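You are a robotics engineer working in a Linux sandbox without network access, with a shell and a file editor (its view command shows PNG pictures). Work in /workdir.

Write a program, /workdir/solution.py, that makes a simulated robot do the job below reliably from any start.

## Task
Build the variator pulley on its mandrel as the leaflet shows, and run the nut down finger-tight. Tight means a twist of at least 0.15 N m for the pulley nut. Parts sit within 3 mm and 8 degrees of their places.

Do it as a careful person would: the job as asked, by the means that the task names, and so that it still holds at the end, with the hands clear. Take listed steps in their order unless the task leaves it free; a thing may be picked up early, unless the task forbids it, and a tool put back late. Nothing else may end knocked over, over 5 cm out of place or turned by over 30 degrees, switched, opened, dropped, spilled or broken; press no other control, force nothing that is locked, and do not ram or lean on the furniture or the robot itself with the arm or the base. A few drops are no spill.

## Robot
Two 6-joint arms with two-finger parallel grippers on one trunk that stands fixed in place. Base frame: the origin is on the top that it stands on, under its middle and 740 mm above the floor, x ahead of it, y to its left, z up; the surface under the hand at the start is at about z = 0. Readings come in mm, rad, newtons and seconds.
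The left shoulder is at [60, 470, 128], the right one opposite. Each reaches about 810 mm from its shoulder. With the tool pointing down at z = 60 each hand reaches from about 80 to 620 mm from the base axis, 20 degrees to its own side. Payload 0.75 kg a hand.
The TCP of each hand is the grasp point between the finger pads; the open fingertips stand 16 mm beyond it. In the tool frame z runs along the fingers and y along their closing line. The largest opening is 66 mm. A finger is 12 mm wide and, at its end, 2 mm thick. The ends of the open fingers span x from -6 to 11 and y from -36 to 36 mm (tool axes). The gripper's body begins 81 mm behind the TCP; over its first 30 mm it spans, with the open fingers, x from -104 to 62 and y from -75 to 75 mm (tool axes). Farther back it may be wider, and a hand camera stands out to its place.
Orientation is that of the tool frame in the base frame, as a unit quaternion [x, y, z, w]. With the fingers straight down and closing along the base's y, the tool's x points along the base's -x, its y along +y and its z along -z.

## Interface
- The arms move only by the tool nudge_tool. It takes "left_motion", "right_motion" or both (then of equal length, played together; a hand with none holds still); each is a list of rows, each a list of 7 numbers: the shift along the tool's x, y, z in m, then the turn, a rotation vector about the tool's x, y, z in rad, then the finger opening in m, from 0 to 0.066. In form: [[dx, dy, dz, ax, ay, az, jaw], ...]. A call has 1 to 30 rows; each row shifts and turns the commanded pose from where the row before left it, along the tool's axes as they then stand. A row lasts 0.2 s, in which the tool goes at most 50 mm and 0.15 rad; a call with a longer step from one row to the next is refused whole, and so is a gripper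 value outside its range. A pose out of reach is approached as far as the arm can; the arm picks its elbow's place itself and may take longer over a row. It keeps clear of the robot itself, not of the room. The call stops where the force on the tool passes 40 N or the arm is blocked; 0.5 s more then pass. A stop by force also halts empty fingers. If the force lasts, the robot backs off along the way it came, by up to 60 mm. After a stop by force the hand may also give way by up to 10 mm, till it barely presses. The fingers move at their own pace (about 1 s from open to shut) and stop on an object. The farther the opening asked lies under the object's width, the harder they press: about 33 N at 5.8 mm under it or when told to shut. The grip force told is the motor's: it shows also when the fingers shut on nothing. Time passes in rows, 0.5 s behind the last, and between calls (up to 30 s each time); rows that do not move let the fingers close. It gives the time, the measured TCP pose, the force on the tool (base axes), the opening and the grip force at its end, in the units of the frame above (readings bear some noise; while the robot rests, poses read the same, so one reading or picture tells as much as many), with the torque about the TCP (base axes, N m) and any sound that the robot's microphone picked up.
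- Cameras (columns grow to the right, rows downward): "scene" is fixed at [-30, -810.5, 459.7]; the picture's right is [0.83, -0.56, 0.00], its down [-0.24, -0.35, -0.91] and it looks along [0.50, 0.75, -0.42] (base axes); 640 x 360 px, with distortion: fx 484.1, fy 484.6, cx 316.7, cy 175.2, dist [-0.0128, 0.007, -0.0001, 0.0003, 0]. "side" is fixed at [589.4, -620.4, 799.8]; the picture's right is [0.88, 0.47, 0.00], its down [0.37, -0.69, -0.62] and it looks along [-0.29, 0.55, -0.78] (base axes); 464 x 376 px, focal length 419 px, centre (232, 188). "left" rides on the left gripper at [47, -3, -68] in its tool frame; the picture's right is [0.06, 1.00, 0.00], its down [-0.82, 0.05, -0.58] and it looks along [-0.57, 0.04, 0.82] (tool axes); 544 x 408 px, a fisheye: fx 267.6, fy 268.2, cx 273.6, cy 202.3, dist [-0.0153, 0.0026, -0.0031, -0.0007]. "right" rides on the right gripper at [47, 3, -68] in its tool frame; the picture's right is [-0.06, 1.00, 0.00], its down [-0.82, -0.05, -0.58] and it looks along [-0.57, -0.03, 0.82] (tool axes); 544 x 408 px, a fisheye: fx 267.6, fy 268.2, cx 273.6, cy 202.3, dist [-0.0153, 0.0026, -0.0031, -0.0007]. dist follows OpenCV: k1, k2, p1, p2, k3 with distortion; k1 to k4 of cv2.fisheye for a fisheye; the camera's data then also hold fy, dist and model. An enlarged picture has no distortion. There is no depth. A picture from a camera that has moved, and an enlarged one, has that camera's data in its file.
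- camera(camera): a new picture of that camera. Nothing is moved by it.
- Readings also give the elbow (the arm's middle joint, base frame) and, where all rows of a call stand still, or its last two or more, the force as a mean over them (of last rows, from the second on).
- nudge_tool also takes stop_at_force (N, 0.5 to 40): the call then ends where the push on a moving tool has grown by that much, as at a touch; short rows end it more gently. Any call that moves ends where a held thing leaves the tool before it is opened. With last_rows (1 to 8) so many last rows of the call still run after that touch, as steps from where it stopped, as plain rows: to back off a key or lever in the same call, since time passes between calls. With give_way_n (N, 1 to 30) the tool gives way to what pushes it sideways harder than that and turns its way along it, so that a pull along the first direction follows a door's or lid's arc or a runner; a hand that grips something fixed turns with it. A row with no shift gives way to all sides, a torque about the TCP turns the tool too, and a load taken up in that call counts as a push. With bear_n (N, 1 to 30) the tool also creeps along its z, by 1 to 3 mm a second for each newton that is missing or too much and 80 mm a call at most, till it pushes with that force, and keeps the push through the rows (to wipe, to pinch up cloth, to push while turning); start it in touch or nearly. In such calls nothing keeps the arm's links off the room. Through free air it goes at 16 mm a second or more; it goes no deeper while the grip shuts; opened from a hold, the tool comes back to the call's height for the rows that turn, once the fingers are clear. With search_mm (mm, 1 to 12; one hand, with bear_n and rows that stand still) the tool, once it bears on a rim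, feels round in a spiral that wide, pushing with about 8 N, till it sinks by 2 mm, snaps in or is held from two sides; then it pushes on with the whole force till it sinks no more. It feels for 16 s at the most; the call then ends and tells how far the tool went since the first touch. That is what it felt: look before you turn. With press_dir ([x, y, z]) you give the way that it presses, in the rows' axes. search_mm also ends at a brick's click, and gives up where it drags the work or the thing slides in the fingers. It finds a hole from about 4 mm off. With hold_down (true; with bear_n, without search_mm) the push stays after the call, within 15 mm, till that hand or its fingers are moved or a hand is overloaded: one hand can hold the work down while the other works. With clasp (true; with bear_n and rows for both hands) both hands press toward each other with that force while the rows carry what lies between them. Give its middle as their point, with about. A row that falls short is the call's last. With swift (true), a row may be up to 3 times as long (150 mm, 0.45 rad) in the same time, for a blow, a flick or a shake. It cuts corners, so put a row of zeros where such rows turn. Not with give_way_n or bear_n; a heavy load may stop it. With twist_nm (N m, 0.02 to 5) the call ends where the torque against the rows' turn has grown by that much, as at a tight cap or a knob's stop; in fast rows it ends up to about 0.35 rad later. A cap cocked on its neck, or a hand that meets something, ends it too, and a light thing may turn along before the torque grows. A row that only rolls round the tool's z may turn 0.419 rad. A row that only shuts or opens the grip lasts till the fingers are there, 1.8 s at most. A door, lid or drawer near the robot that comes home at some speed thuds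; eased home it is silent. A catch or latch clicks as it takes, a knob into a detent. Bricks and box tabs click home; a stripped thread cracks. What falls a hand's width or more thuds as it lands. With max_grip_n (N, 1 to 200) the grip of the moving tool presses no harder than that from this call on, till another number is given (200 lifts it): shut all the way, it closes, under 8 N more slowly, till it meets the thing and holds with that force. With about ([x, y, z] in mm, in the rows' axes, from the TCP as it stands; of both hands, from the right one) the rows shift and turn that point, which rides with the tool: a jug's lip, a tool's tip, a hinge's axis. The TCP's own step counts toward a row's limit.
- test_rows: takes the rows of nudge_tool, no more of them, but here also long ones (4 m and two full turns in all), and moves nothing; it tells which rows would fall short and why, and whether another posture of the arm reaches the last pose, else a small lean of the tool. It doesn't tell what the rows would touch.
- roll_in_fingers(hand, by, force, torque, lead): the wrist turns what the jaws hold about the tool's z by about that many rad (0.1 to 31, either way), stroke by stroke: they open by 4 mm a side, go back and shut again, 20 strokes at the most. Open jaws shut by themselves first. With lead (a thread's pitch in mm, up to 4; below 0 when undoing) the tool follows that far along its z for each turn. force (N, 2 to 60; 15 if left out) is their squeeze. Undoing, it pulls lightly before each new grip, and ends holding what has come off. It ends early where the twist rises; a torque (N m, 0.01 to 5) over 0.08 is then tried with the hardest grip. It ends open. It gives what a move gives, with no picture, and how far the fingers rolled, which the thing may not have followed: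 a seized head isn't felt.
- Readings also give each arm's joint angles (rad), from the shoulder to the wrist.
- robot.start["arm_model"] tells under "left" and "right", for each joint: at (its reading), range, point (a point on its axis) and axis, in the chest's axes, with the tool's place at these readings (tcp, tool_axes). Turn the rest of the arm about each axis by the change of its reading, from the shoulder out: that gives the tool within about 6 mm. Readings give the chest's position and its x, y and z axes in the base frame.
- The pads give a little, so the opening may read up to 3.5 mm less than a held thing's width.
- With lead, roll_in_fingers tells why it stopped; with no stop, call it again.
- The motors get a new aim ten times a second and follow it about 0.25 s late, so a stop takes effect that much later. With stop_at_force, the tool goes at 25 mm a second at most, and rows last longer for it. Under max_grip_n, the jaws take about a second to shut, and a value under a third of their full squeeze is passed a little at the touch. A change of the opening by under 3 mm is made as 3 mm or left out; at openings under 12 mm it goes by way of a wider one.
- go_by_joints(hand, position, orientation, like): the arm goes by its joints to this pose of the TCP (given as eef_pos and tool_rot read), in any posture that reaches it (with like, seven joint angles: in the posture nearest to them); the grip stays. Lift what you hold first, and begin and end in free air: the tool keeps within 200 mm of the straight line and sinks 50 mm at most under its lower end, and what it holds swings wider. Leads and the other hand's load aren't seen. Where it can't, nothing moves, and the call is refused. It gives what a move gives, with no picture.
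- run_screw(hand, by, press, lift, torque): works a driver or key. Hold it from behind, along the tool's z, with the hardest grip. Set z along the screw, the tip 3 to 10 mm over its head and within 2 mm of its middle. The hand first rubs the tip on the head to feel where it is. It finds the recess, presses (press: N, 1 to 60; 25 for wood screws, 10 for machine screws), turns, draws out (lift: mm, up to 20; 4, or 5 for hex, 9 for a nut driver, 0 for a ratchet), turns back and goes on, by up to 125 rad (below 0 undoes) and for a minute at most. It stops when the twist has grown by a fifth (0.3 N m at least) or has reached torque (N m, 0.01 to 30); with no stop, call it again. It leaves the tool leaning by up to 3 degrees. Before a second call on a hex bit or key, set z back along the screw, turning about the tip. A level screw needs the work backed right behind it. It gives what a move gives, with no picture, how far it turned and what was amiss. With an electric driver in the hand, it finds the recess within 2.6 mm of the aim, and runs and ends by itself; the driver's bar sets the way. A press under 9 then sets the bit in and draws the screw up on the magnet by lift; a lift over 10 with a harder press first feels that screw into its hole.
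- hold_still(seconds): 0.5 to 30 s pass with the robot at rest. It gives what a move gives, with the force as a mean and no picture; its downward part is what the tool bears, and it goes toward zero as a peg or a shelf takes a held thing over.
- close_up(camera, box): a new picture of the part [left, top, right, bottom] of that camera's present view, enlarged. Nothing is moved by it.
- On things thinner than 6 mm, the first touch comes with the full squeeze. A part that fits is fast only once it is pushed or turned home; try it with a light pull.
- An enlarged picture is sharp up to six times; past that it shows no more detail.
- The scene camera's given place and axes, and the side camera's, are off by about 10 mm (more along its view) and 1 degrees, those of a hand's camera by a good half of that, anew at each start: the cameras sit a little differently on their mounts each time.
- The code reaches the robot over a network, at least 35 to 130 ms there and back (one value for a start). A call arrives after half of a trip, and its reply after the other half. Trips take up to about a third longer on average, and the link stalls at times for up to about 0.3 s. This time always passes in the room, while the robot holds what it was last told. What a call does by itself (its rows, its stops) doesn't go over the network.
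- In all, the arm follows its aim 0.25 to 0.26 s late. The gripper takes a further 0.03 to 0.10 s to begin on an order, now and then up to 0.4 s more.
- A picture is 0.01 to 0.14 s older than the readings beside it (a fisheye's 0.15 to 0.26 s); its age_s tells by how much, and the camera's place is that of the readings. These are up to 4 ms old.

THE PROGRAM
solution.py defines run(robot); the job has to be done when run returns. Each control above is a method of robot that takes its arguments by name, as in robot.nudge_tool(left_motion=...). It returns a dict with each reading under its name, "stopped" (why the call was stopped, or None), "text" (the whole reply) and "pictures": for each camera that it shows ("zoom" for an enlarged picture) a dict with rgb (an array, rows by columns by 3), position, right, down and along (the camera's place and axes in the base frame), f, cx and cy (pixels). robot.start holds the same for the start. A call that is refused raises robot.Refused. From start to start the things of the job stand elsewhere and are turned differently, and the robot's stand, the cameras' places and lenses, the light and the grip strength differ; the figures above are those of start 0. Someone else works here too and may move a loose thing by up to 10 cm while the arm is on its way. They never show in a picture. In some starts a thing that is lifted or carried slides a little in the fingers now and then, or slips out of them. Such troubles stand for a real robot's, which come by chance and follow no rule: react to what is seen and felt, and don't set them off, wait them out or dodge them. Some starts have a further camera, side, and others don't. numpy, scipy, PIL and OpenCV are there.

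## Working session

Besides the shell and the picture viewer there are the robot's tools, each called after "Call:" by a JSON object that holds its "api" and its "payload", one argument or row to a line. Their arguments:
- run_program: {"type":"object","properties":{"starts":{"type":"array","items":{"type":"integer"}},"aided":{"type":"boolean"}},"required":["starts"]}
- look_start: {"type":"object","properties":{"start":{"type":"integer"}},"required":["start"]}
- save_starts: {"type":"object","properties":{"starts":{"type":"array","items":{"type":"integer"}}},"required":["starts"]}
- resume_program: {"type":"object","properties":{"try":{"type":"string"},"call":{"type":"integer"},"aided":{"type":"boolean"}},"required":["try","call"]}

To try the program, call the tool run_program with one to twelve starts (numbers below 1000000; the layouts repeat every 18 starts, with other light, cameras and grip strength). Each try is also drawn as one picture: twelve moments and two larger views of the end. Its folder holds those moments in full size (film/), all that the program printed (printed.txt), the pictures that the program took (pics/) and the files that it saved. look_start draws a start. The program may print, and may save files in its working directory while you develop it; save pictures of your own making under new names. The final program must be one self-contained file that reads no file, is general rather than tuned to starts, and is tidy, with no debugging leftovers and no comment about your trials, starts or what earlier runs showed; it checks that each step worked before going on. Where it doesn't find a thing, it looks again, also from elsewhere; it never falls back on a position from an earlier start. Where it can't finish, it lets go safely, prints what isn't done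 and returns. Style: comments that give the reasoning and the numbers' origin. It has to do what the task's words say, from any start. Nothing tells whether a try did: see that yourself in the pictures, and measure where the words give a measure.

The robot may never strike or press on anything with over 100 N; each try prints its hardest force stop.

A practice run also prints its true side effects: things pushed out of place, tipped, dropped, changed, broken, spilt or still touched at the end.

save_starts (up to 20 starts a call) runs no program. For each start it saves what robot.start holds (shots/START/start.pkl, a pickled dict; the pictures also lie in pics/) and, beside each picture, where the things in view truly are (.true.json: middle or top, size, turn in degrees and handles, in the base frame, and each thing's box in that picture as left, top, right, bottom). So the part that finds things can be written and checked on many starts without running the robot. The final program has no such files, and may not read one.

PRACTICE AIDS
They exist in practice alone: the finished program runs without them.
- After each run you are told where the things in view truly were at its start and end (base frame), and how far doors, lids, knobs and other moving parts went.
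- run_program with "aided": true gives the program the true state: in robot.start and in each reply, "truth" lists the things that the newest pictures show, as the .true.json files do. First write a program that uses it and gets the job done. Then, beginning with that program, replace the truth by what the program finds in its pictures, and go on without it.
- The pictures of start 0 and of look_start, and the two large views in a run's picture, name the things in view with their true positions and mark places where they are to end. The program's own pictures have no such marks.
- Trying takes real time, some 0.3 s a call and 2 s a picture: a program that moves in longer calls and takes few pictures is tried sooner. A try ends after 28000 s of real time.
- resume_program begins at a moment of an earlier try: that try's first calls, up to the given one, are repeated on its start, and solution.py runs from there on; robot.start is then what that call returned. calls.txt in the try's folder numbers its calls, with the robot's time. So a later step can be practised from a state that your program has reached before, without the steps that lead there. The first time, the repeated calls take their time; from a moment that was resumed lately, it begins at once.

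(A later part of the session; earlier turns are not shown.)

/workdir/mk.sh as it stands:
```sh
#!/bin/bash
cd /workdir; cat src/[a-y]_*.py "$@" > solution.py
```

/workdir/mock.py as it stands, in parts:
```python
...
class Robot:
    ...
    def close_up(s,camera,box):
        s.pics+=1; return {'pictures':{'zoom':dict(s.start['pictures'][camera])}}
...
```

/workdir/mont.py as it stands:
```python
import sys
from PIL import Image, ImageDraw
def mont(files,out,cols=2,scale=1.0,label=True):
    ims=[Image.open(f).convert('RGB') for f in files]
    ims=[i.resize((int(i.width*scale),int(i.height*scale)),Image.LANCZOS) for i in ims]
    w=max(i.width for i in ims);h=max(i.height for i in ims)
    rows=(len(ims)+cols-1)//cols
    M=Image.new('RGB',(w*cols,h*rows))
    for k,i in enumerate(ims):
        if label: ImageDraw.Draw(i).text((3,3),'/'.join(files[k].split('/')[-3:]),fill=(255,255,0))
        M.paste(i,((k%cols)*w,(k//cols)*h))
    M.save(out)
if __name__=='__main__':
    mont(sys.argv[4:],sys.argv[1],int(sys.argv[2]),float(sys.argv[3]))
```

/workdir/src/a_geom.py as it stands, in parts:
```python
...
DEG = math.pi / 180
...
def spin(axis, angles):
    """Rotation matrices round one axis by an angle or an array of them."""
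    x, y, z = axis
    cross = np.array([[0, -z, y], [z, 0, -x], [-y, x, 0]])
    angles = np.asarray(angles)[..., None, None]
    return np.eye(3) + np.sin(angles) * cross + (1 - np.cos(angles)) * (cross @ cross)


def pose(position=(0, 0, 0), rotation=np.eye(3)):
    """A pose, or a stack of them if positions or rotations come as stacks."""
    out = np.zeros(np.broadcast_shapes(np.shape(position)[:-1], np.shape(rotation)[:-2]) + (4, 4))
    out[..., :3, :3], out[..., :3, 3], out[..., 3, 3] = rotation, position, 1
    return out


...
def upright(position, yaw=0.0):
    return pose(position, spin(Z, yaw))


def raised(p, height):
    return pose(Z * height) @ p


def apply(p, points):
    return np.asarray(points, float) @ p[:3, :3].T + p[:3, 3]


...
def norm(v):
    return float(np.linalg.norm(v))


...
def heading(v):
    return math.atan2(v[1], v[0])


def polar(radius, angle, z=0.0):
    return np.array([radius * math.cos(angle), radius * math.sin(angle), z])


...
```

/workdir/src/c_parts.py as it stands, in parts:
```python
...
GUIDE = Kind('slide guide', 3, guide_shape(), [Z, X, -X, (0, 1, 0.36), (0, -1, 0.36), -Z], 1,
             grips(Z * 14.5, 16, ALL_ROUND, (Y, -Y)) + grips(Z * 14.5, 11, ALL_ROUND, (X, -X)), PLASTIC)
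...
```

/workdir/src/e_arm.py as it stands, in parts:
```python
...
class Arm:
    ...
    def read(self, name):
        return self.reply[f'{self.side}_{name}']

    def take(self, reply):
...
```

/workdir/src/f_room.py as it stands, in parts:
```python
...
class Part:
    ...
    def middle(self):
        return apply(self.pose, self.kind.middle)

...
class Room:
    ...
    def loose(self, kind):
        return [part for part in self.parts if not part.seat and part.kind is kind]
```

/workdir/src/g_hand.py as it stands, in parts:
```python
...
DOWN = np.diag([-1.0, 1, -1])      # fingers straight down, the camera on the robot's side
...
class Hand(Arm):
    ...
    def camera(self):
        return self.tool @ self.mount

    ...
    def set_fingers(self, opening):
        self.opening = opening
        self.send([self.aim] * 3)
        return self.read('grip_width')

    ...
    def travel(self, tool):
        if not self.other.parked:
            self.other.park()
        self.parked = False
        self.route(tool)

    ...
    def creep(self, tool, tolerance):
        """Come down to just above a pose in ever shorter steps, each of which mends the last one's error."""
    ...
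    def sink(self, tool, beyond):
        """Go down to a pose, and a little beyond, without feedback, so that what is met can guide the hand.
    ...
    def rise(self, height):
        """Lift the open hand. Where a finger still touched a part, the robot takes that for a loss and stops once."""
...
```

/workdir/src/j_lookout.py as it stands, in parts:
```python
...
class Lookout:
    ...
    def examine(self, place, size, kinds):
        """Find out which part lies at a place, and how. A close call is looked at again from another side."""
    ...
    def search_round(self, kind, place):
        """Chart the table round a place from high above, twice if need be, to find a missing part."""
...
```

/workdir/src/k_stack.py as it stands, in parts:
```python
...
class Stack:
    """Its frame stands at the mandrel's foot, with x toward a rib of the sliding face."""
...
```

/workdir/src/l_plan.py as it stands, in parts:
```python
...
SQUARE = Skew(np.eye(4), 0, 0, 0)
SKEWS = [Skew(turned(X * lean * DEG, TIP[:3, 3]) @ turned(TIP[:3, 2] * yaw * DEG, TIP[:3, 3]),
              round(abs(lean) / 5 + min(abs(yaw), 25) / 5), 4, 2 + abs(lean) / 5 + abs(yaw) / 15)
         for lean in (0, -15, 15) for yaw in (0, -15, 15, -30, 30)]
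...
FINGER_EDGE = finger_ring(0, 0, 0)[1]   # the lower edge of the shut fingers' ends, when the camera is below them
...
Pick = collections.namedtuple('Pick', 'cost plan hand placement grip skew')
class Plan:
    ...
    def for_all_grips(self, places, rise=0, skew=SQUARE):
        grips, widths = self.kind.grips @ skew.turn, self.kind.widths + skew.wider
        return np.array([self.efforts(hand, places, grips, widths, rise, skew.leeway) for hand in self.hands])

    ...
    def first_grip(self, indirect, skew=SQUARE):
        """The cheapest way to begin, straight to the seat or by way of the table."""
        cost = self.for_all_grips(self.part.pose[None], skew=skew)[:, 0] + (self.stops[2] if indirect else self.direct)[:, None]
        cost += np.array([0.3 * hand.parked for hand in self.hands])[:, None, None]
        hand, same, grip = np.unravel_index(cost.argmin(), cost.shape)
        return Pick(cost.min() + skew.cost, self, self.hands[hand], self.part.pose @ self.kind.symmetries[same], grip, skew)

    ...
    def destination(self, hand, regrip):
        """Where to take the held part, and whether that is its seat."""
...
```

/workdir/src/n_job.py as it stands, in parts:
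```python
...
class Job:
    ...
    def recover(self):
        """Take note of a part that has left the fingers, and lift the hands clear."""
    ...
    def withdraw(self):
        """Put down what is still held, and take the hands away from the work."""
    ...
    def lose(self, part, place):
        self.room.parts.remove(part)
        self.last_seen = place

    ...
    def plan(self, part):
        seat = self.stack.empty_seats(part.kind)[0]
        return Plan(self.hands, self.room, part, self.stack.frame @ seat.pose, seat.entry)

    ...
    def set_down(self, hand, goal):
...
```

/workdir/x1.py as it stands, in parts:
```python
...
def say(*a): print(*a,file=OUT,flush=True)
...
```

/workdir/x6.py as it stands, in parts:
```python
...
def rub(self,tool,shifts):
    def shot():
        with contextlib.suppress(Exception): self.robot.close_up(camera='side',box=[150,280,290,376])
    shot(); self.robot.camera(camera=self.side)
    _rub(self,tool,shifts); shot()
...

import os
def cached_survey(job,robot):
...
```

```bash
cd /workdir && for r in 021 022 031 032 033 034; do echo "=== $r"; awk '/^ARMLOG=/{f=1} f' runs/${r}_start7/solution.py | tail -n +4 | tail -32 | cut -c1-230; echo '--- out'; (cat runs/${r}_start7/out.txt runs/${r}_start7/printed.txt) 2>/dev/null | head -14 | cut -c1-260; done 2>&1 | head -150
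```

```text
=== 021
awk: fatal: cannot open file `runs/021_start7/solution.py' for reading: No such file or directory
--- out
=== 022
--- out
hand 199.8180172056564 [ 59.53144154   0.         299.97844414] 300.0380975809572
(-45, -60, 40) [1.82 0.36 1.72 0.   1.06 1.82] right hand would fall short: row 1 (row 1: the arm would meet the robot's body; short by 246.0 mm and 0.0 rad; no clear posture reaches the last pose from here)
(60, -100, 40) [1.57 0.21 1.95 0.   0.97 1.57] right hand would fall short: row 1 (row 1: the arm would meet the robot's body; short by 133.0 mm and 0.0 rad; no clear posture reaches the last pose from here; it does with the tool turned by [0.0, 0.524, 0.0] ra
(60, -200, 200) [ 1.57 -0.29  1.97  0.    1.46  1.57] right hand would fall short: row 1 (row 1: the arm would meet the robot's body; short by 86.0 mm and 0.0 rad; no clear posture reaches the last pose from here; it does with the tool turned by [0.0, 0.524, 0
(100, -60, 40) [1.47 0.33 1.77 0.   1.04 1.47] right hand would fall short: row 1 (row 1: the arm would meet the robot's body; short by 94.0 mm and 0.0 rad; no clear posture reaches the last pose from here; it does with the tool turned by [0.0, 0.524, 0.0] rad
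[1.45, 0.0, 1.2, 0, 1.5, 0] [111. -49. 356.] right hand would fall short: row 1 (row 1: the arm would meet the robot's body; short by 60.0 mm and 0.489 rad; no clear posture reaches the last pose from here; it does with the tool turned by [0.035, 0.227, 0.105]
[1.45, -0.8, 1.2, 0, 1.5, 0] [  76. -339.  591.] right hand would fall short: row 1 (row 1: the arm would meet the robot's body; short by 68.0 mm and 0.279 rad; no clear posture reaches the last pose from here; it does with the tool turned by [-0.017, -0.087, 
[1.45, 0.5, 1.2, 0, 1.0, 0] [130. 105. 143.] right hand would fall short: row 1 (row 1: the arm would meet the robot's body; short by 109.0 mm and 0.593 rad; no clear posture reaches the last pose from here; it does with the tool turned by [0.052, 0.471, 0.227
[1.9, 0.3, 1.2, 0, 1.5, 0] [-93. -22. 220.] right hand would fall short: row 1 (row 1: the arm would meet the robot's body; short by 256.0 mm and 1.292 rad; no clear posture reaches the last pose from here)
[1.9, -0.5, 1.2, 0, 1.5, 0] [ -25. -221.  532.] right hand would fall short: row 1 (row 1: the arm would meet the robot's body; short by 218.0 mm and 1.082 rad; no clear posture reaches the last pose from here; it does with the tool turned by [0.105, -0.297, -
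[-1.6, 0.3, 1.2, 0, 1.5, 0] [  46. -943.  220.] right hand would fall short: row 1 (row 1: the arm would meet the robot's body; short by 323.0 mm and 0.593 rad; no clear posture reaches the last pose from here)
[2.6, 0.3, 1.2, 0, 1.5, 0] [-345. -226.  220.] right hand would fall short: row 1 (row 1: the arm would meet the robot's body; short by 502.0 mm and 2.042 rad; no clear posture reaches the last pose from here)
=== 031
    pickle.dump(dict(jpg=cv2.imencode('.png',view.rgb)[1],lens=view.lens.__dict__,camera=view.camera,table=view.table,blockers=view.blockers,kind=kind.name,tips=tips,expected=expected,tool=hand.tool,grip=hand.grip,part=id(hand.loa


def run(robot):
    job=Job(robot); h=job.hands[1]; c=h.chain
    job.lookout.survey()
    say('offsets',c.offsets/DEG,[(p.kind.name,p.middle) for p in job.room.parts if p.kind is GUIDE])
    def test(T):
        q=c.inverse(T); r=inv(h.command)@c.forward(q-c.offsets)
        try: t=robot.test_rows(right_motion=[np.r_[r[:3,3]/1000,rotvec(r),.03].tolist()])['text']
        except robot.Refused as e: t='REF '+str(e)
        return q-c.offsets,t.replace('\n',' ')[:150]
    def tool(p,az,lean,roll=0): return pose(p,spin(Z,az*DEG)@spin(Y,-lean*DEG)@DOWN@spin(Z,roll*DEG))@pose(-TIP[:3,3])
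    # clearance probe over bare table
    for lean,roll in ((60,0),(66,0),(72,0),(66,25),(66,-25)):
        T=tool((20,-200,90),167,lean,roll); h.opening=26
        say('probe',lean,roll,c.inverse(T),T[:3,0],T[:3,2])
        try:
            h.travel(T)
            goal=raised(T,-90+4); h.creep(raised(goal,45),1.5)
            left=h.sink(goal,0)
            say('TOUCH',lean,roll,'tip z',apply(h.tool,TIP[:3,3])[2],'lean',angle_between(h.tool[:3,2],-Z)/DEG,'body low',apply(h.tool,BODY)[:,2].min())
            if lean==66 and roll==0:
                robot.camera(camera='side'); robot.close_up(camera='side',box=[150,150,464,376])
            h.move(raised(h.tool,60))
        except Setback as e: say('SB',e); job.recover()
    h.travel(tool((10,-100,70),167,66))
    for az in (175,167,160,153,146):
        for lean in (64,68,72):
            say(az,lean,*test(tool((-43,-60,18),az,lean)))
    h.park()
--- out
rough [(0.33, array([226.,  48.])), (0.52, array([226., 104.]))]
sight right 0.84 [10.23 -2.76  5.07  1.97 -0.2   2.02]
sight right 0.84 [ 1.08 -1.95 -0.52 -0.26 -0.29 -0.01]
sight right 0.85 [ 0.87 -0.46  0.15  0.01  0.04 -0.01]
sight right 0.84 [-0.03  0.19 -0.08 -0.04  0.04  0.13]
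sight right 0.84 [-0.11  0.43  0.26  0.33 -0.11 -0.13]
sight left 0.81 [-20.68 -11.43   3.23  -3.42   4.2    0.83]
sight left 0.83 [-1.33 -0.04  0.58  0.08 -0.05 -0.08]
sight left 0.83 [-0.6   0.23 -0.3   0.08 -0.06 -0.02]
sight left 0.83 [-0.14  0.08  0.03 -0.03  0.04 -0.06]
sight left 0.83 [-1.47  1.14 -0.87  0.26  0.52 -0.2 ]
tray 0.71 (0.7588800363596278, 326.22195305090145) (0.4300650860054509, 27.269033006943943) [  23.01 -220.99   -0.8 ] -0.5191890213500265
    [k001]
examine [206. 312.   8.] 118 [('sliding face', 0.8, 416), ('sliding face', 0.8, 415), ('ramp plate', 0.38, -14)]
=== 032
awk: fatal: cannot open file `runs/032_start7/solution.py' for reading: No such file or directory
--- out
=== 033
    pickle.dump(dict(jpg=cv2.imencode('.png',view.rgb)[1],lens=view.lens.__dict__,camera=view.camera,table=view.table,blockers=view.blockers,kind=kind.name,tips=tips,expected=expected,tool=hand.tool,grip=hand.grip,part=id(hand.loa

def run(robot):
    job=Job(robot); h=job.hands[1]; c=h.chain
    for k in job.hands: k.park()
    def rows(Ts):
        out=[];cur=h.command
        for T in Ts:
            r=inv(cur)@T; out.append(np.r_[r[:3,3]/1000,rotvec(r),h.opening/1000].tolist()); cur=T
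        try: t=robot.test_rows(right_motion=out)['text']
        except robot.Refused as e: t='REF '+str(e)
        return t.replace('\n',' ').replace('right hand would fall short: ','').replace("the arm would meet the robot's body",'BODY')[:170]
    def tool(p,az,lean,roll=0): return pose(p,spin(Z,az*DEG)@spin(Y,-lean*DEG)@DOWN@spin(Z,roll*DEG))@pose(-TIP[:3,3])
    h.travel(pose((190,-200,200),DOWN))
    for r,z in ((150,40),(250,40),(330,40),(330,250),(250,400),(200,100)):
        for b in (1.32,1.36,1.45,1.7):
            T=pose(c.shoulder*(1,1,0)+polar(r,b,z),spin(Z,b)@DOWN)
            say('base',r,z,b,c.inverse(T)[:3],rows([T]))
    h.travel(tool((40,-130,70),163,66))
    g=np.array([-45,-60,17.])
    for az in (175,167,160,153):
        u=polar(1,az*DEG); v=np.cross(Z,u)
        for off in (0,10,20):
            for lean,short in ((63,6),(68,2)):
                T=tool(g-u*short+v*off,az,lean)
                say(az,off,lean,c.inverse(T)[:1],rows([pose(-u*70+Z*20+v*10)@T,T]))
    say(rows([pose(g+Z*10,DOWN)]))
    h.park()
--- out
base 150 40 1.32 [ 1.32 -0.49  2.71] every row is in reach
base 150 40 1.36 [ 1.36 -0.49  2.71] row 1 (row 1: BODY; short by 11.0 mm and 0.07 rad; no clear posture reaches the last pose from here; it does with the tool turned by [-0.14, 0.227, 0.0] rad about the bas
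base 150 40 1.45 [ 1.45 -0.49  2.71] row 1 (row 1: BODY; short by 48.0 mm and 0.297 rad; no clear posture reaches the last pose from here; it does with the tool turned by [-0.157, 0.209, 0.0] rad about the b
base 150 40 1.7 [ 1.7  -0.49  2.71] row 1 (row 1: BODY; short by 114.0 mm and 0.785 rad; no clear posture reaches the last pose from here; it does with the tool turned by [-0.07, 0.524, 0.0] rad about the b
base 250 40 1.32 [ 1.32 -0.13  2.4 ] every row is in reach
base 250 40 1.36 [ 1.36 -0.13  2.4 ] row 1 (row 1: BODY; short by 13.0 mm and 0.105 rad; no clear posture reaches the last pose from here; it does with the tool turned by [-0.14, 0.227, 0.0] rad about the ba
base 250 40 1.45 [ 1.45 -0.13  2.4 ] row 1 (row 1: BODY; short by 56.0 mm and 0.436 rad; no clear posture reaches the last pose from here; it does with the tool turned by [-0.157, 0.209, 0.0] rad about the b
base 250 40 1.7 [ 1.7  -0.13  2.4 ] row 1 (row 1: BODY; short by 133.0 mm and 0.995 rad; no clear posture reaches the last pose from here; it does with the tool turned by [-0.07, 0.524, 0.0] rad about the b
base 330 40 1.32 [1.32 0.1  2.11] every row is in reach
base 330 40 1.36 [1.36 0.1  2.11] row 1 (row 1: BODY; short by 17.0 mm and 0.122 rad; no clear posture reaches the last pose from here; it does with the tool turned by [-0.14, 0.227, 0.0] rad about the ba
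base 330 40 1.45 [1.45 0.1  2.11] row 1 (row 1: BODY; short by 70.0 mm and 0.541 rad; no clear posture reaches the last pose from here; it does with the tool turned by [0.035, 0.262, 0.0] rad about the ba
base 330 40 1.7 [1.7  0.1  2.11] row 1 (row 1: BODY; short by 157.0 mm and 1.1 rad; no clear posture reaches the last pose from here)
base 330 250 1.32 [ 1.32 -0.1   1.61] every row is in reach
base 330 250 1.36 [ 1.36 -0.1   1.61] row 1 (row 1: BODY; short by 9.0 mm and 0.122 rad; no clear posture reaches the last pose from here; it does with the tool turned by [-0.14, 0.227, 0.0] rad about the bas
=== 034
    pickle.dump(dict(jpg=cv2.imencode('.png',view.rgb)[1],lens=view.lens.__dict__,camera=view.camera,table=view.table,blockers=view.blockers,kind=kind.name,tips=tips,expected=expected,tool=hand.tool,grip=hand.grip,part=id(hand.loa
import re
def run(robot):
    job=Job(robot); h=job.hands[1]; c=h.chain
    for k in job.hands: k.park()
    def rows(Ts):
        out=[];cur=h.command
        for T in Ts:
            r=inv(cur)@T; out.append(np.r_[r[:3,3]/1000,rotvec(r),h.opening/1000].tolist()); cur=T
        try: t=robot.test_rows(right_motion=out)['text']
        except robot.Refused as e: t='REF '+str(e)
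        m=re.search(r'\(row (\d).*?short by ([\d.]+)',t)
        return (int(m[1]),float(m[2])) if m else (0,0)
    def tool(p,az,lean,roll=0): return pose(p,spin(Z,az*DEG)@spin(Y,-lean*DEG)@DOWN@spin(Z,roll*DEG))@pose(-TIP[:3,3])
    h.travel(pose((190,-200,200),DOWN))
    h.travel(tool((20,-140,70),163,66))
    g=np.array([-45,-60,17.])
    for op in (0,20,40,66):
        h.set_fingers(op)
        for az in (175,167,160,153):
          for lean,short,roll,dz in ((68,6,0,0),(68,26,0,0),(68,6,25,8),(68,6,-25,8),(68,6,0,30)):
            u=polar(1,az*DEG); v=np.cross(Z,u)
            T=tool(g-u*short+Z*dz,az,lean,roll)
            # slide along the limit line, so that the base angle stays
            w=-polar(1,1.33)
            r,s=rows([pose(w*70)@T,pose(-w*20)@T])
            off=s-20
            say(op,az,lean,short,roll,dz,'base %.3f'%c.inverse(T)[0],'row',r,'tip off %.0f'%off,'pole-side finger passes centre by %.0f'%(op/2-off),apply(pose(w*off)@T,TIP[:3,3]))
    h.park()
--- out
0 175 68 6 0 0 base 1.323 row 2 tip off 36 pole-side finger passes centre by -36 [-47.61 -95.48  17.  ]
0 175 68 26 0 0 base 1.275 row 2 tip off 6 pole-side finger passes centre by -6 [-20.53 -68.09  17.  ]
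0 175 68 6 25 8 base 1.324 row 2 tip off 35 pole-side finger passes centre by -35 [-47.37 -94.51  25.  ]
0 175 68 6 -25 8 base 1.322 row 2 tip off 21 pole-side finger passes centre by -21 [-44.03 -80.92  25.  ]
0 175 68 6 0 30 base 1.323 row 2 tip off 6 pole-side finger passes centre by -6 [-40.45 -66.35  47.  ]
0 167 68 6 0 0 base 1.316 row 2 tip off 5 pole-side finger passes centre by -5 [-40.35 -66.21  17.  ]
0 167 68 26 0 0 base 1.263 row 2 tip off -2 pole-side finger passes centre by 2 [-19.19 -63.91  17.  ]
0 167 68 6 25 8 base 1.316 row 2 tip off 13 pole-side finger passes centre by -13 [-42.25 -73.97  25.  ]
```

```bash
cd /workdir && awk '{print $1,$2,$3,$4,$5,$6,$8,"off",$13,"pass",$19}' runs/034_start7/out.txt | paste - - | head -42; grep "probe\|TOUCH\|^1[4-7]" runs/031_start7/out.txt | cut -c1-170 | head -30; cat /tmp/v7.py 2>/dev/null | head -30
```

```text
0 175 68 6 0 0 1.323 off 36 pass -36	0 175 68 26 0 0 1.275 off 6 pass -6
0 175 68 6 25 8 1.324 off 35 pass -35	0 175 68 6 -25 8 1.322 off 21 pass -21
0 175 68 6 0 30 1.323 off 6 pass -6	0 167 68 6 0 0 1.316 off 5 pass -5
0 167 68 26 0 0 1.263 off -2 pass 2	0 167 68 6 25 8 1.316 off 13 pass -13
0 167 68 6 -25 8 1.316 off -14 pass 14	0 167 68 6 0 30 1.316 off -1 pass 1
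0 160 68 6 0 0 1.319 off -1 pass 1	0 160 68 26 0 0 1.262 off -10 pass 10
0 160 68 6 25 8 1.318 off 7 pass -7	0 160 68 6 -25 8 1.319 off -9 pass 9
0 160 68 6 0 30 1.319 off -7 pass 7	0 153 68 6 0 0 1.331 off -7 pass 7
0 153 68 26 0 0 1.270 off -16 pass 16	0 153 68 6 25 8 1.330 off 1 pass -1
0 153 68 6 -25 8 1.332 off -3 pass 3	0 153 68 6 0 30 1.331 off -11 pass 11
20 175 68 6 0 0 1.323 off 36 pass -26	20 175 68 26 0 0 1.275 off 18 pass -8
20 175 68 6 25 8 1.324 off 35 pass -25	20 175 68 6 -25 8 1.322 off 32 pass -22
20 175 68 6 0 30 1.323 off 18 pass -8	20 167 68 6 0 0 1.316 off 15 pass -5
20 167 68 26 0 0 1.263 off 8 pass 2	20 167 68 6 25 8 1.316 off 25 pass -15
20 167 68 6 -25 8 1.316 off -14 pass 24	20 167 68 6 0 30 1.316 off 9 pass 1
20 160 68 6 0 0 1.319 off 9 pass 1	20 160 68 26 0 0 1.262 off 1 pass 9
20 160 68 6 25 8 1.318 off 18 pass -8	20 160 68 6 -25 8 1.319 off -9 pass 19
20 160 68 6 0 30 1.319 off 5 pass 5	20 153 68 6 0 0 1.331 off 4 pass 6
20 153 68 26 0 0 1.270 off -5 pass 15	20 153 68 6 25 8 1.330 off 9 pass 1
20 153 68 6 -25 8 1.332 off -3 pass 13	20 153 68 6 0 30 1.331 off -1 pass 11
40 175 68 6 0 0 1.323 off 36 pass -16	40 175 68 26 0 0 1.275 off 28 pass -8
40 175 68 6 25 8 1.324 off 41 pass -21	40 175 68 6 -25 8 1.322 off 43 pass -23
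40 175 68 6 0 30 1.323 off 28 pass -8	40 167 68 6 0 0 1.316 off 25 pass -5
40 167 68 26 0 0 1.263 off 18 pass 2	40 167 68 6 25 8 1.316 off 32 pass -12
40 167 68 6 -25 8 1.316 off -14 pass 34	40 167 68 6 0 30 1.316 off 20 pass 0
40 160 68 6 0 0 1.319 off 20 pass 0	40 160 68 26 0 0 1.262 off 9 pass 11
40 160 68 6 25 8 1.318 off 25 pass -5	40 160 68 6 -25 8 1.319 off -9 pass 29
40 160 68 6 0 30 1.319 off 14 pass 6	40 153 68 6 0 0 1.331 off 14 pass 6
40 153 68 26 0 0 1.270 off 4 pass 16	40 153 68 6 25 8 1.330 off 16 pass 4
40 153 68 6 -25 8 1.332 off -3 pass 23	40 153 68 6 0 30 1.331 off 9 pass 11
66 175 68 6 0 0 1.323 off 44 pass -11	66 175 68 26 0 0 1.275 off 41 pass -8
66 175 68 6 25 8 1.324 off 54 pass -21	66 175 68 6 -25 8 1.322 off 51 pass -18
66 175 68 6 0 30 1.323 off 40 pass -7	66 167 68 6 0 0 1.316 off 37 pass -4
66 167 68 26 0 0 1.263 off 29 pass 4	66 167 68 6 25 8 1.316 off 43 pass -10
66 167 68 6 -25 8 1.316 off -14 pass 47	66 167 68 6 0 30 1.316 off 30 pass 3
66 160 68 6 0 0 1.319 off 29 pass 4	66 160 68 26 0 0 1.262 off 23 pass 10
66 160 68 6 25 8 1.318 off 35 pass -2	66 160 68 6 -25 8 1.319 off -9 pass 42
66 160 68 6 0 30 1.319 off 27 pass 6	66 153 68 6 0 0 1.331 off 25 pass 8
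66 153 68 26 0 0 1.270 off 15 pass 18	66 153 68 6 25 8 1.330 off 26 pass 7
66 153 68 6 -25 8 1.332 off -3 pass 36	66 153 68 6 0 30 1.331 off 21 pass 12
probe 60 0 [ 1.02  0.03  2.38  0.99  1.38 -2.45] [ 0.49 -0.11 -0.87] [-0.84  0.19 -0.5 ]
TOUCH 60 0 tip z 5.629550145088253 lean 60.142630874076964 body low -6.523865421852097
probe 66 0 [ 0.98  0.1   2.39  1.04  1.44 -2.54] [ 0.4  -0.09 -0.91] [-0.89  0.21 -0.41]
TOUCH 66 0 tip z 13.457811119174933 lean 66.17096685655429 body low -8.865542666061884
probe 72 0 [ 0.95  0.18  2.39  1.08  1.51 -2.62] [ 0.3  -0.07 -0.95] [-0.93  0.21 -0.31]
TOUCH 72 0 tip z 25.000274747927072 lean 72.02202277801496 body low -6.838124286904524
probe 66 25 [ 0.98  0.11  2.38  1.04  1.44 -2.1 ] [ 0.26 -0.49 -0.83] [-0.89  0.21 -0.41]
TOUCH 66 25 tip z 24.03916917605344 lean 66.38267288889789 body low -0.8297623287002551
probe 66 -25 [ 0.98  0.1   2.39  1.04  1.44 -2.98] [ 0.45  0.33 -0.83] [-0.89  0.21 -0.41]
175 64 [ 1.34  0.57  1.89  1.19  1.28 -2.48] right hand would fall short: row 1 (row 1: the arm would meet the robot's body; short by 39.0 mm and 0.07 rad; no clear postu
175 68 [ 1.33  0.6   1.88  1.24  1.33 -2.52] right hand would fall short: row 1 (row 1: the arm would meet the robot's body; short by 39.0 mm and 0.07 rad; no clear postu
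175 72 [ 1.31  0.64  1.87  1.27  1.39 -2.56] right hand would fall short: row 1 (row 1: the arm would meet the robot's body; short by 39.0 mm and 0.07 rad; no clear postu
167 64 [ 1.34  0.51  2.    1.31  1.18 -2.51] right hand would fall short: row 1 (row 1: the arm would meet the robot's body; short by 34.0 mm and 0.017 rad; no clear post
167 68 [ 1.32  0.55  2.    1.35  1.24 -2.57] right hand would fall short: row 1 (row 1: the arm would meet the robot's body; short by 35.0 mm and 0.017 rad; no clear post
167 72 [ 1.31  0.59  1.99  1.39  1.3  -2.61] right hand would fall short: row 1 (row 1: the arm would meet the robot's body; short by 35.0 mm and 0.035 rad; no clear post
160 64 [ 1.34  0.47  2.1   1.43  1.1  -2.55] right hand would fall short: row 1 (row 1: the arm would meet the robot's body; short by 29.0 mm and 0.052 rad; no clear post
160 68 [ 1.32  0.51  2.1   1.48  1.16 -2.61] right hand would fall short: row 1 (row 1: the arm would meet the robot's body; short by 29.0 mm and 0.052 rad; no clear post
160 72 [ 1.31  0.55  2.1   1.52  1.23 -2.67] right hand would fall short: row 1 (row 1: the arm would meet the robot's body; short by 29.0 mm and 0.052 rad; no clear post
153 64 [ 1.35  0.43  2.19  1.57  1.03 -2.6 ] right hand would fall short: row 1 (row 1: the arm would meet the robot's body; short by 25.0 mm and 0.087 rad; no clear post
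153 68 [ 1.34  0.47  2.19  1.62  1.1  -2.67] right hand would fall short: row 1 (row 1: the arm would meet the robot's body; short by 24.0 mm and 0.07 rad; no clear postu
153 72 [ 1.32  0.51  2.19  1.66  1.17 -2.73] right hand would fall short: row 1 (row 1: the arm would meet the robot's body; short by 24.0 mm and 0.07 rad; no clear postu
146 64 [ 1.38  0.39  2.28  1.73  0.96 -2.66] right hand would fall short: row 1 (row 1: the arm would meet the robot's body; short by 20.0 mm and 0.087 rad; no clear post
146 68 [ 1.36  0.43  2.28  1.78  1.04 -2.73] right hand would fall short: row 1 (row 1: the arm would meet the robot's body; short by 19.0 mm and 0.087 rad; no clear post
146 72 [ 1.34  0.47  2.29  1.82  1.12 -2.8 ] right hand would fall short: row 1 (row 1: the arm would meet the robot's body; short by 18.0 mm and 0.087 rad; no clear post
import sys; sys.path.insert(0,'/workdir')
from p1 import *
hands,room=world(7); stack=Stack(room)
K={k.name:k for k in KINDS+[MANDREL,LEAFLET]}
for f in glob.glob('states/*.pkl'):
    d=pickle.load(open(f,'rb')); hands[1].chain.offsets=d['hands'][1][2]; room.ground=d['ground']; room.mandrel,room.leaflet,*room.parts=[Part(K[n],P) for n,P in d['things']]
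    g=[p for p in room.parts if p.middle[0]<0][0]; seat=stack.empty_seats(GUIDE)[0]; t=time.time()
    plan=Plan(hands,room,g,stack.frame@seat.pose,seat.entry)
    R=list(plan.rakes())
    print(g.middle,len(R),'%.1fs'%(time.time()-t),[(apply(T,FINGER_EDGE).round().tolist()[:2],round(heading(T[:,2])/DEG),round(angle_between(T[:3,2],-Z)/DEG)) for h,T,s in R[:30]],R and R[0][2])
```

```bash
cd /workdir && python3 - <<'E'
s=open('x6.py').read()
cache=s[s.index('import os'):]
open('x8.py','w').write('''
def run(robot):
    job=Job(robot); cached_survey(job,robot); job.stack=Stack(job.room); room=job.room; h=job.hands[1]
    others=[p for p in room.loose(GUIDE) if p.middle[0]<200]
    def mine():
        for _ in range(3):
            m=[p for p in room.loose(GUIDE) if p not in others]
            if m: return m[0]
            job.lookout.search_round(GUIDE,job.last_seen)
    def shot():
        with contextlib.suppress(Exception): robot.close_up(camera='side',box=[150,280,290,376])
    for trial,(fx,fy,lean,head) in enumerate(((-2.5,-5,68,300),(0,0,68,300),(-2.5,-5,66,330),(-3.5,-6,68,280))):
        try:
            goal=upright((20,-150,0),107*DEG)
            for k in range(4):
                p=mine(); plan=job.plan(p)
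                if norm(p.middle[:2]-goal[:2,3])<4 and p.pose[2,2]>.9: break
                cost=plan.for_all_grips(p.pose[None])[1,0,0]+plan.for_all_grips(goal[None])[1,0,0]; g=cost.argmin()
                if cost[g]<np.inf:
                    job.take(Pick(0,plan,h,p.pose,g,SQUARE)); job.set_down(h,goal)
                else:
                    hh=job.take(min([plan.first_grip(True,k) for k in SKEWS],key=lambda p:p.cost)); job.set_down(hh,job.plan(hh.load).destination(hh,True)[0])
            p=mine(); job.lose(p,p.middle); job.lookout.examine(p.middle,24,[GUIDE])
            for stroke in range(2):
                p=mine(); say('GUIDE',trial,stroke,p.middle,p.pose[2,:3],heading(p.pose[:,0])/DEG)
                c=apply(p.pose,GUIDE.corners); top=c[c[:,2]>c[:,2].max()-1.5].mean(axis=0)
                pt=apply(p.pose,(fx,fy,20)) if p.pose[2,2]>.9 else top
                tool=pose(pt,spin(Z,160*DEG)@spin(Y,-(lean if pt[2]>18 else 62)*DEG)@DOWN)@pose(-FINGER_EDGE)
                job.lose(p,p.middle); h.set_fingers(0); h.travel(raised(tool,50)); h.creep(raised(tool,4),1)
                say('  left',h.sink(tool,5),pt); shot()
                h.rub(tool,np.linspace(0,1,16)[:,None]*polar(40,head*DEG)); shot(); h.rise(50)
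            p=mine(); say('GUIDE',trial,'end',p.middle,p.pose[2,:3],heading(p.pose[:,0])/DEG)
        except Setback as e: say('SETBACK',e); job.recover()
    job.withdraw()
'''+cache)
E
./mk.sh x1.py x8.py && python3 -c "import solution"
```

```text
(no output)
```

Call:
{"api": "run_program", "payload": {
  "starts": [7]
}}

```text
start 7: the program ran to its end; ended at 536 s after 308 calls; force stops 0; side effects: none; picture: runs/039_start7/film.png
truly, at the start (base frame, mm): steel bush middle [332.0, 207.0, 17.0], turned -57.0 degrees; sliding pulley face middle [208.0, 309.0, 19.0], turned 175.0 degrees; ramp plate middle [377.0, 472.0, 5.0], turned 92.0 degrees; roller weight middle [141.0, -70.0, 17.0], turned -90.0 degrees; roller weight middle [141.0, -115.0, 17.0], turned -90.0 degrees; roller weight middle [141.0, -160.0, 17.0], turned -90.0 degrees; roller weight middle [179.0, -70.0, 17.0], turned -90.0 degrees; roller weight middle [179.0, -115.0, 17.0], turned -90.0 degrees; roller weight middle [179.0, -160.0, 17.0], turned -90.0 degrees; slide guide middle [106.0, 79.0, 10.0], turned 28.0 degrees; slide guide middle [346.0, -212.0, 10.0], turned 96.0 degrees; slide guide middle [-45.0, -60.0, 10.0], turned 108.0 degrees; thick washer middle [267.0, -194.0, 18.0], turned -90.0 degrees; pulley nut middle [327.0, -40.0, 7.0], turned -60.0 degrees; leaflet middle [471.0, 30.0, 133.0], turned -89.0 degrees
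truly, at the end (base frame, mm): steel bush middle [332.0, 207.0, 17.0], turned -57.0 degrees; sliding pulley face middle [208.0, 309.0, 19.0], turned 175.0 degrees; ramp plate middle [377.0, 472.0, 5.0], turned 92.0 degrees; roller weight middle [141.0, -70.0, 17.0], turned -90.0 degrees; roller weight middle [141.0, -115.0, 17.0], turned -90.0 degrees; roller weight middle [141.0, -160.0, 17.0], turned -90.0 degrees; roller weight middle [179.0, -70.0, 17.0], turned -90.0 degrees; roller weight middle [179.0, -115.0, 17.0], turned -90.0 degrees; roller weight middle [179.0, -160.0, 17.0], turned -90.0 degrees; slide guide middle [106.0, 79.0, 10.0], turned 28.0 degrees; slide guide middle [274.0, 221.0, 10.0], turned -60.0 degrees; slide guide middle [-45.0, -60.0, 10.0], turned 108.0 degrees; thick washer middle [267.0, -194.0, 18.0], turned -90.0 degrees; pulley nut middle [327.0, -40.0, 7.0], turned -60.0 degrees
```

```bash
cd /workdir && grep -v "creep\|\[k\|firm\|colour\|hover\|hold\|examine" runs/039_start7/out.txt | cut -c1-170 | head -120
```

```text
   sink 1.9 [0.662 0.119 2.048] [1.9, 1.6, 4.6]
   sink 0.0 [ 0.252 -0.193  0.731] [1.1, 1.8, 3.6]
  grip 17.7 30.4 [-0.021 -0.158 -0.236]
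   sink 18.7 [ 0.302 -0.104 18.663] [1.2, 2.1, 2.8]
   sink 13.7 [ 0.946 -0.298 13.455] [0.4, 2.0, 4.4]
   sink 8.7 [ 1.071 -0.59   8.074] [0.4, 2.3, 4.1]
   sink 3.7 [ 1.15  -0.752  1.951] [0.2, 1.9, 3.6]
   sink -1.3 [1.553 0.333 0.622] [-1.0, -0.1, 8.7]
SETBACK it is not as it was
   sink 0.0 [-0.438 -0.475 -0.146] [1.4, -1.7, 4.4]
  grip 16.3 29.6 [-0.178 -0.358 -0.236]
   sink -1.1 [-0.011 -0.168 -0.324] [-0.7, 1.4, 1.6]
   sink -4.5 [-0.337 -0.026 -0.927] [-0.5, -0.6, 11.9]
   sink 0.5 [0.331 0.762 1.263] [0.8, -1.3, 3.6]
   sink -1.0 [ 0.118  0.869 -1.171] [-0.6, -0.3, 2.8]
  grip 15.1 29.7 [ 0.753  0.78  -1.352]
   sink 1.4 [-0.    -0.358  1.462] [1.0, -1.5, 4.0]
   sink -3.6 [-0.198 -0.136 -1.333] [1.1, -0.5, 11.3]
   sink 0.0 [ 0.083 -0.404  0.198] [-0.5, 0.8, 3.3]
  grip 15.1 30.4 [ 0.592 -0.723  0.083]
   sink 1.3 [ 0.061 -0.472  1.272] [0.8, -0.8, 3.8]
   sink -3.7 [ 0.12  -0.403 -1.292] [-0.9, -0.7, 10.0]
   sink 2.3 [0.029 0.15  2.408] [0.8, -1.9, 3.6]
   sink 0.0 [0.051 0.115 0.208] [0.7, -1.1, 3.6]
  grip 15.1 29.9 [-0.654  0.739 -0.993]
   sink -1.2 [-0.418 -0.283 -1.375] [-0.7, 1.1, 4.3]
   sink -4.5 [ 0.288 -0.712 -1.407] [0.2, -0.7, 11.9]
GUIDE 1 0 [269.978 220.671  11.579] [0.018 0.006 1.   ] -59.07963173133478
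SETBACK there is no clear way
   sink 1.5 [-0.885  0.515  1.586] [1.3, -0.5, 4.1]
   sink -0.0 [-0.556  0.388 -0.429] [0.8, -1.2, 3.9]
  grip 15.1 29.8 [-0.451  0.46  -0.656]
   sink -1.1 [ 1.271 -0.122  0.35 ] [2.3, -0.9, 3.3]
   sink -4.5 [ 1.713 -0.987 -1.232] [0.6, -0.9, 11.5]
   sink 0.8 [-1.658 -1.08   0.53 ] [1.4, -2.1, 4.8]
  grip 15.1 30.4 [-2.284 -1.093 -0.417]
   sink 1.9 [ 0.041 -0.384  2.729] [1.8, -0.7, 4.0]
   sink -3.1 [ 0.12  -0.629 -0.97 ] [0.8, 0.6, 9.8]
   sink -4.6 [ 0.207 -0.808 -1.035] [0.5, -0.9, 14.6]
   sink 0.0 [ 0.927 -0.925  0.75 ] [0.0, -2.4, 4.5]
  grip 15.1 29.9 [ 1.708 -0.31   0.634]
   sink -0.6 [ 0.223 -0.775 -0.241] [0.8, -0.8, 4.2]
   sink -4.5 [ 0.854 -1.703 -1.097] [-0.1, -0.9, 15.4]
   sink 1.3 [1.002 0.018 1.235] [1.0, -1.6, 4.3]
   sink -0.2 [ 0.271 -0.004 -0.25 ] [1.9, -0.6, 3.3]
  grip 15.1 29.9 [-0.161 -0.057 -0.595]
   sink -1.0 [-0.982  1.074  0.037] [1.7, -0.8, 4.8]
   sink -4.5 [-0.544  0.356 -1.452] [-2.2, 2.8, 12.2]
GUIDE 2 0 [269.005 221.623  11.526] [-0.009 -0.001  1.   ] -59.89815112043055
SETBACK something is in the way
   sink 2.0 [-0.199  0.702  2.283] [1.4, -0.6, 4.3]
   sink 0.0 [-0.092  0.533  0.351] [0.1, -1.7, 3.7]
  grip 15.1 30.5 [-0.653  0.641 -0.665]
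   sink -1.8 [ 0.789 -0.837 -0.576] [1.3, -1.0, 4.4]
   sink -4.5 [ 1.142 -1.29  -1.22 ] [0.2, -0.7, 10.1]
   sink 1.2 [-0.86   1.302  0.489] [-1.1, 2.0, 3.0]
  grip 15.1 29.6 [-0.756  1.181  0.211]
   sink 0.5 [-0.646  0.585  1.62 ] [1.6, -0.8, 3.7]
   sink -4.5 [ 0.031 -0.487 -1.254] [1.0, -0.7, 14.2]
   sink 1.9 [-0.438  0.416  2.451] [-0.4, -0.2, 3.2]
   sink 0.0 [-0.178  0.193  0.628] [1.3, -1.4, 4.6]
  grip 15.1 29.7 [ 0.297 -0.042 -0.632]
   sink -1.0 [-0.044 -0.499 -0.814] [0.8, -1.4, 4.5]
   sink -4.5 [ 0.266 -1.104 -1.329] [0.4, -0.5, 11.7]
   sink 0.5 [ 0.435 -0.763  0.161] [1.9, -1.4, 4.0]
  grip 15.1 30.2 [-0.857 -0.41  -1.023]
   sink 0.7 [-0.11  -0.097  1.072] [1.5, -2.3, 4.7]
   sink -4.3 [ 0.348 -0.577 -1.215] [-0.7, 0.1, 13.3]
GUIDE 3 0 [270.028 220.712  11.684] [0.016 0.005 1.   ] -59.4042147466666
SETBACK there is no clear way
```

```bash
cd /workdir && grep -v "creep\|sink" runs/039_start7/out.txt | cut -c1-170 | head -36; cd runs/039_start7; python3 ../../mont.py /tmp/m.png 3 0.55 k00[1-6]_*.jpg
```

```text
  hover 0.84 147 [-0.264  0.386  0.064 -0.143 -0.305 -0.24 ]
    [k001]
  colour 0.99
  grip 17.7 30.4 [-0.021 -0.158 -0.236]
   firm 0.25 -42  moved 0.29 -32
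  hold 0.29 -32 [ 1.226  0.243  0.359 -0.014  3.218  4.755] 17.7
    [k002]
   firm 0.18 -61  moved 0.28 -36
  hold 0.28 -36 [-3.014  0.219 -1.775  1.032 -5.733  0.181] 17.5
    [k003]
examine [184.  -8.   0.] 22 [('slide guide', 0.73, 108), ('slide guide', 0.73, 108), ('slide guide', 0.72, 93)]
examine [184.  -8.   0.] 22 [('slide guide', 0.84, 146), ('slide guide', 0.84, 146), ('slide guide', 0.74, 101)]
  hover 0.16 -69 [  4.775  16.105 -11.593   4.16    0.924   2.218]
    [k004]
  colour 0.24
SETBACK it is not as it was
examine [94. 14.  0.] 22 [('slide guide', 0.72, 93), ('slide guide', 0.72, 93), ('slide guide', 0.61, 71)]
  hover 0.81 118 [ 0.766  1.057 -1.711  1.461 -0.314  0.039]
    [k005]
  colour 0.98
  grip 16.3 29.6 [-0.178 -0.358 -0.236]
   firm 0.78 86  moved 0.79 87
  hold 0.78 86 [-1.    -0.117  1.408 -0.36  -3.092  0.235] 15.1
    [k006]
   firm 0.78 84  moved 0.78 84
  hold 0.78 84 [-0.096 -0.016  0.144  0.037  0.023  0.001] 15.1
    [k007]
  hover 0.83 108 [-0.255  0.319 -0.066 -0.391 -0.016 -0.078]
    [k008]
  colour 1.0
  grip 15.1 29.7 [ 0.753  0.78  -1.352]
   firm 0.69 65  moved 0.69 65
  hold 0.69 65 [-1.664 -0.545  0.973  0.914 -2.168 -0.112] 15.1
    [k009]
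   firm 0.68 63  moved 0.68 63
  hold 0.68 63 [-0.09   0.015  0.188 -0.045  0.114 -0.183] 15.1
```

View /tmp/m.png

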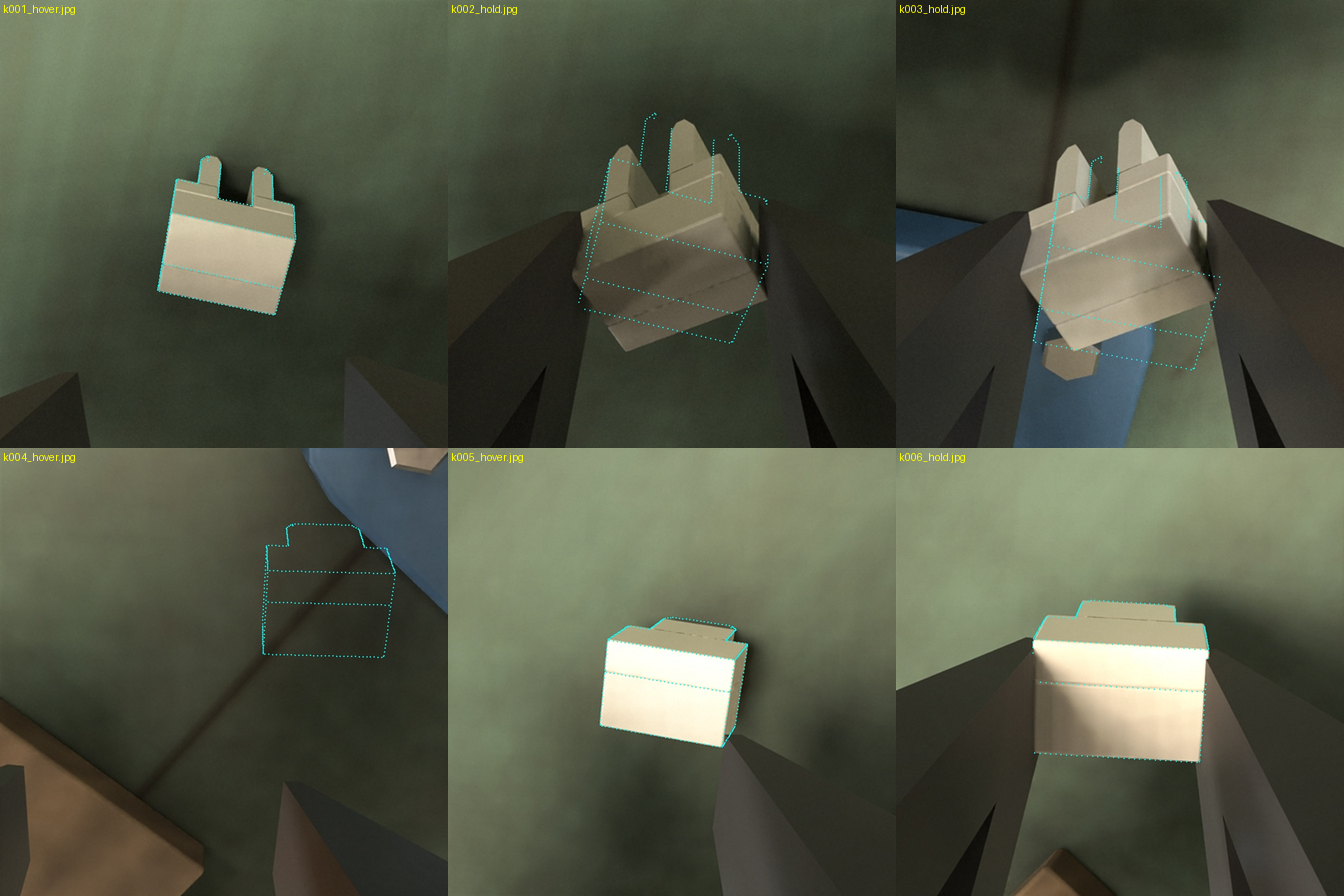

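```bash
cd /workdir && python3 - <<'E'
s=open('x6.py').read()
cache=s[s.index('import os'):]
open('x8.py','w').write('''
def run(robot):
    job=Job(robot); cached_survey(job,robot); job.stack=Stack(job.room); room=job.room; h=job.hands[1]
    others=[p for p in room.loose(GUIDE) if p.middle[0]<200]
    rng=np.random.default_rng(int(robot.start['pictures']['scene']['rgb'].sum()))
    def mine():
        for _ in range(3):
            m=[p for p in room.loose(GUIDE) if p not in others]
            if m: return m[0]
            job.lookout.search_round(GUIDE,job.last_seen)
    def shot():
        with contextlib.suppress(Exception): robot.camera(camera='right')
    for stroke in range(4):
        try:
            p=mine(); say('GUIDE',stroke,p.middle,p.pose[2,:3],heading(p.pose[:,0])/DEG)
            c=apply(p.pose,GUIDE.corners); top=c[c[:,2]>c[:,2].max()-1.5].mean(axis=0)
            pt=apply(p.pose,(-2.5,-5,20)) if p.pose[2,2]>.9 else top
            tool=pose(pt,spin(Z,149*DEG)@spin(Y,-(68 if pt[2]>18 else 62)*DEG)@DOWN)@pose(-FINGER_EDGE)
            job.lose(p,p.middle); h.set_fingers(0); h.travel(raised(tool,50)); h.creep(raised(tool,4),1)
            say('  left',h.sink(tool,5),pt); shot()
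            h.rub(tool,np.linspace(0,1,16)[:,None]*polar(40,(289,330)[stroke%2]*DEG)); shot(); h.rise(50)
        except Setback as e: say('SETBACK',e); job.recover()
    p=mine(); say('GUIDE','end',p.middle,p.pose[2,:3],heading(p.pose[:,0])/DEG)
    job.withdraw()
'''+cache)
E
./mk.sh x1.py x8.py && python3 -c "import solution"
```

```text
(no output)
```

Call:
{"api": "run_program", "payload": {
  "starts": [25,61]
}}

```text
start 25: the program ran to its end; ended at 78 s after 38 calls; force stops 0; side effects: none; picture: runs/040_start25/film.png
truly, at the start (base frame, mm): steel bush middle [332.0, 207.0, 17.0], turned -57.0 degrees; sliding pulley face middle [208.0, 309.0, 19.0], turned 175.0 degrees; ramp plate middle [377.0, 472.0, 5.0], turned 92.0 degrees; roller weight middle [141.0, -70.0, 17.0], turned -90.0 degrees; roller weight middle [141.0, -115.0, 17.0], turned -90.0 degrees; roller weight middle [141.0, -160.0, 17.0], turned -90.0 degrees; roller weight middle [179.0, -70.0, 17.0], turned -90.0 degrees; roller weight middle [179.0, -115.0, 17.0], turned -90.0 degrees; roller weight middle [179.0, -160.0, 17.0], turned -90.0 degrees; slide guide middle [106.0, 79.0, 10.0], turned 28.0 degrees; slide guide middle [346.0, -212.0, 10.0], turned 96.0 degrees; slide guide middle [-45.0, -60.0, 10.0], turned 108.0 degrees; thick washer middle [267.0, -194.0, 18.0], turned -90.0 degrees; pulley nut middle [327.0, -40.0, 7.0], turned -60.0 degrees; leaflet middle [471.0, 30.0, 133.0], turned -89.0 degrees
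truly, at the end (base frame, mm): steel bush middle [332.0, 207.0, 17.0], turned -57.0 degrees; sliding pulley face middle [208.0, 309.0, 19.0], turned 175.0 degrees; ramp plate middle [377.0, 472.0, 5.0], turned 92.0 degrees; roller weight middle [141.0, -70.0, 17.0], turned -90.0 degrees; roller weight middle [141.0, -115.0, 17.0], turned -90.0 degrees; roller weight middle [141.0, -160.0, 17.0], turned -90.0 degrees; roller weight middle [179.0, -70.0, 17.0], turned -90.0 degrees; roller weight middle [179.0, -115.0, 17.0], turned -90.0 degrees; roller weight middle [179.0, -160.0, 17.0], turned -90.0 degrees; slide guide middle [106.0, 79.0, 10.0], turned 28.0 degrees; slide guide middle [346.0, -212.0, 10.0], turned 96.0 degrees; slide guide middle [-45.0, -60.0, 10.0], turned 108.0 degrees; thick washer middle [267.0, -194.0, 18.0], turned -90.0 degrees; pulley nut middle [327.0, -40.0, 7.0], turned -60.0 degrees

start 61: the program ran to its end; ended at 81 s after 38 calls; force stops 0; side effects: none; picture: runs/040_start61/film.png
truly, at the start (base frame, mm): steel bush middle [332.0, 207.0, 17.0], turned -57.0 degrees; sliding pulley face middle [208.0, 309.0, 19.0], turned 175.0 degrees; ramp plate middle [377.0, 472.0, 5.0], turned 92.0 degrees; roller weight middle [141.0, -70.0, 17.0], turned -90.0 degrees; roller weight middle [141.0, -115.0, 17.0], turned -90.0 degrees; roller weight middle [141.0, -160.0, 17.0], turned -90.0 degrees; roller weight middle [179.0, -70.0, 17.0], turned -90.0 degrees; roller weight middle [179.0, -115.0, 17.0], turned -90.0 degrees; roller weight middle [179.0, -160.0, 17.0], turned -90.0 degrees; slide guide middle [106.0, 79.0, 10.0], turned 28.0 degrees; slide guide middle [346.0, -212.0, 10.0],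 turned 96.0 degrees; slide guide middle [-45.0, -60.0, 10.0], turned 108.0 degrees; thick washer middle [267.0, -194.0, 18.0], turned -90.0 degrees; pulley nut middle [327.0, -40.0, 7.0], turned -60.0 degrees; leaflet middle [471.0, 30.0, 133.0], turned -89.0 degrees
truly, at the end (base frame, mm): steel bush middle [332.0, 207.0, 17.0], turned -57.0 degrees; sliding pulley face middle [208.0, 309.0, 19.0], turned 175.0 degrees; ramp plate middle [377.0, 472.0, 5.0], turned 92.0 degrees; roller weight middle [141.0, -70.0, 17.0], turned -90.0 degrees; roller weight middle [141.0, -115.0, 17.0], turned -90.0 degrees; roller weight middle [141.0, -160.0, 17.0], turned -90.0 degrees; roller weight middle [179.0, -70.0, 17.0], turned -90.0 degrees; roller weight middle [179.0, -115.0, 17.0], turned -90.0 degrees; roller weight middle [179.0, -160.0, 17.0], turned -90.0 degrees; slide guide middle [106.0, 79.0, 10.0], turned 28.0 degrees; slide guide middle [346.0, -212.0, 10.0], turned 96.0 degrees; slide guide middle [-45.0, -60.0, 10.0], turned 108.0 degrees; thick washer middle [267.0, -194.0, 18.0], turned -90.0 degrees; pulley nut middle [327.0, -40.0, 7.0], turned -60.0 degrees
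```

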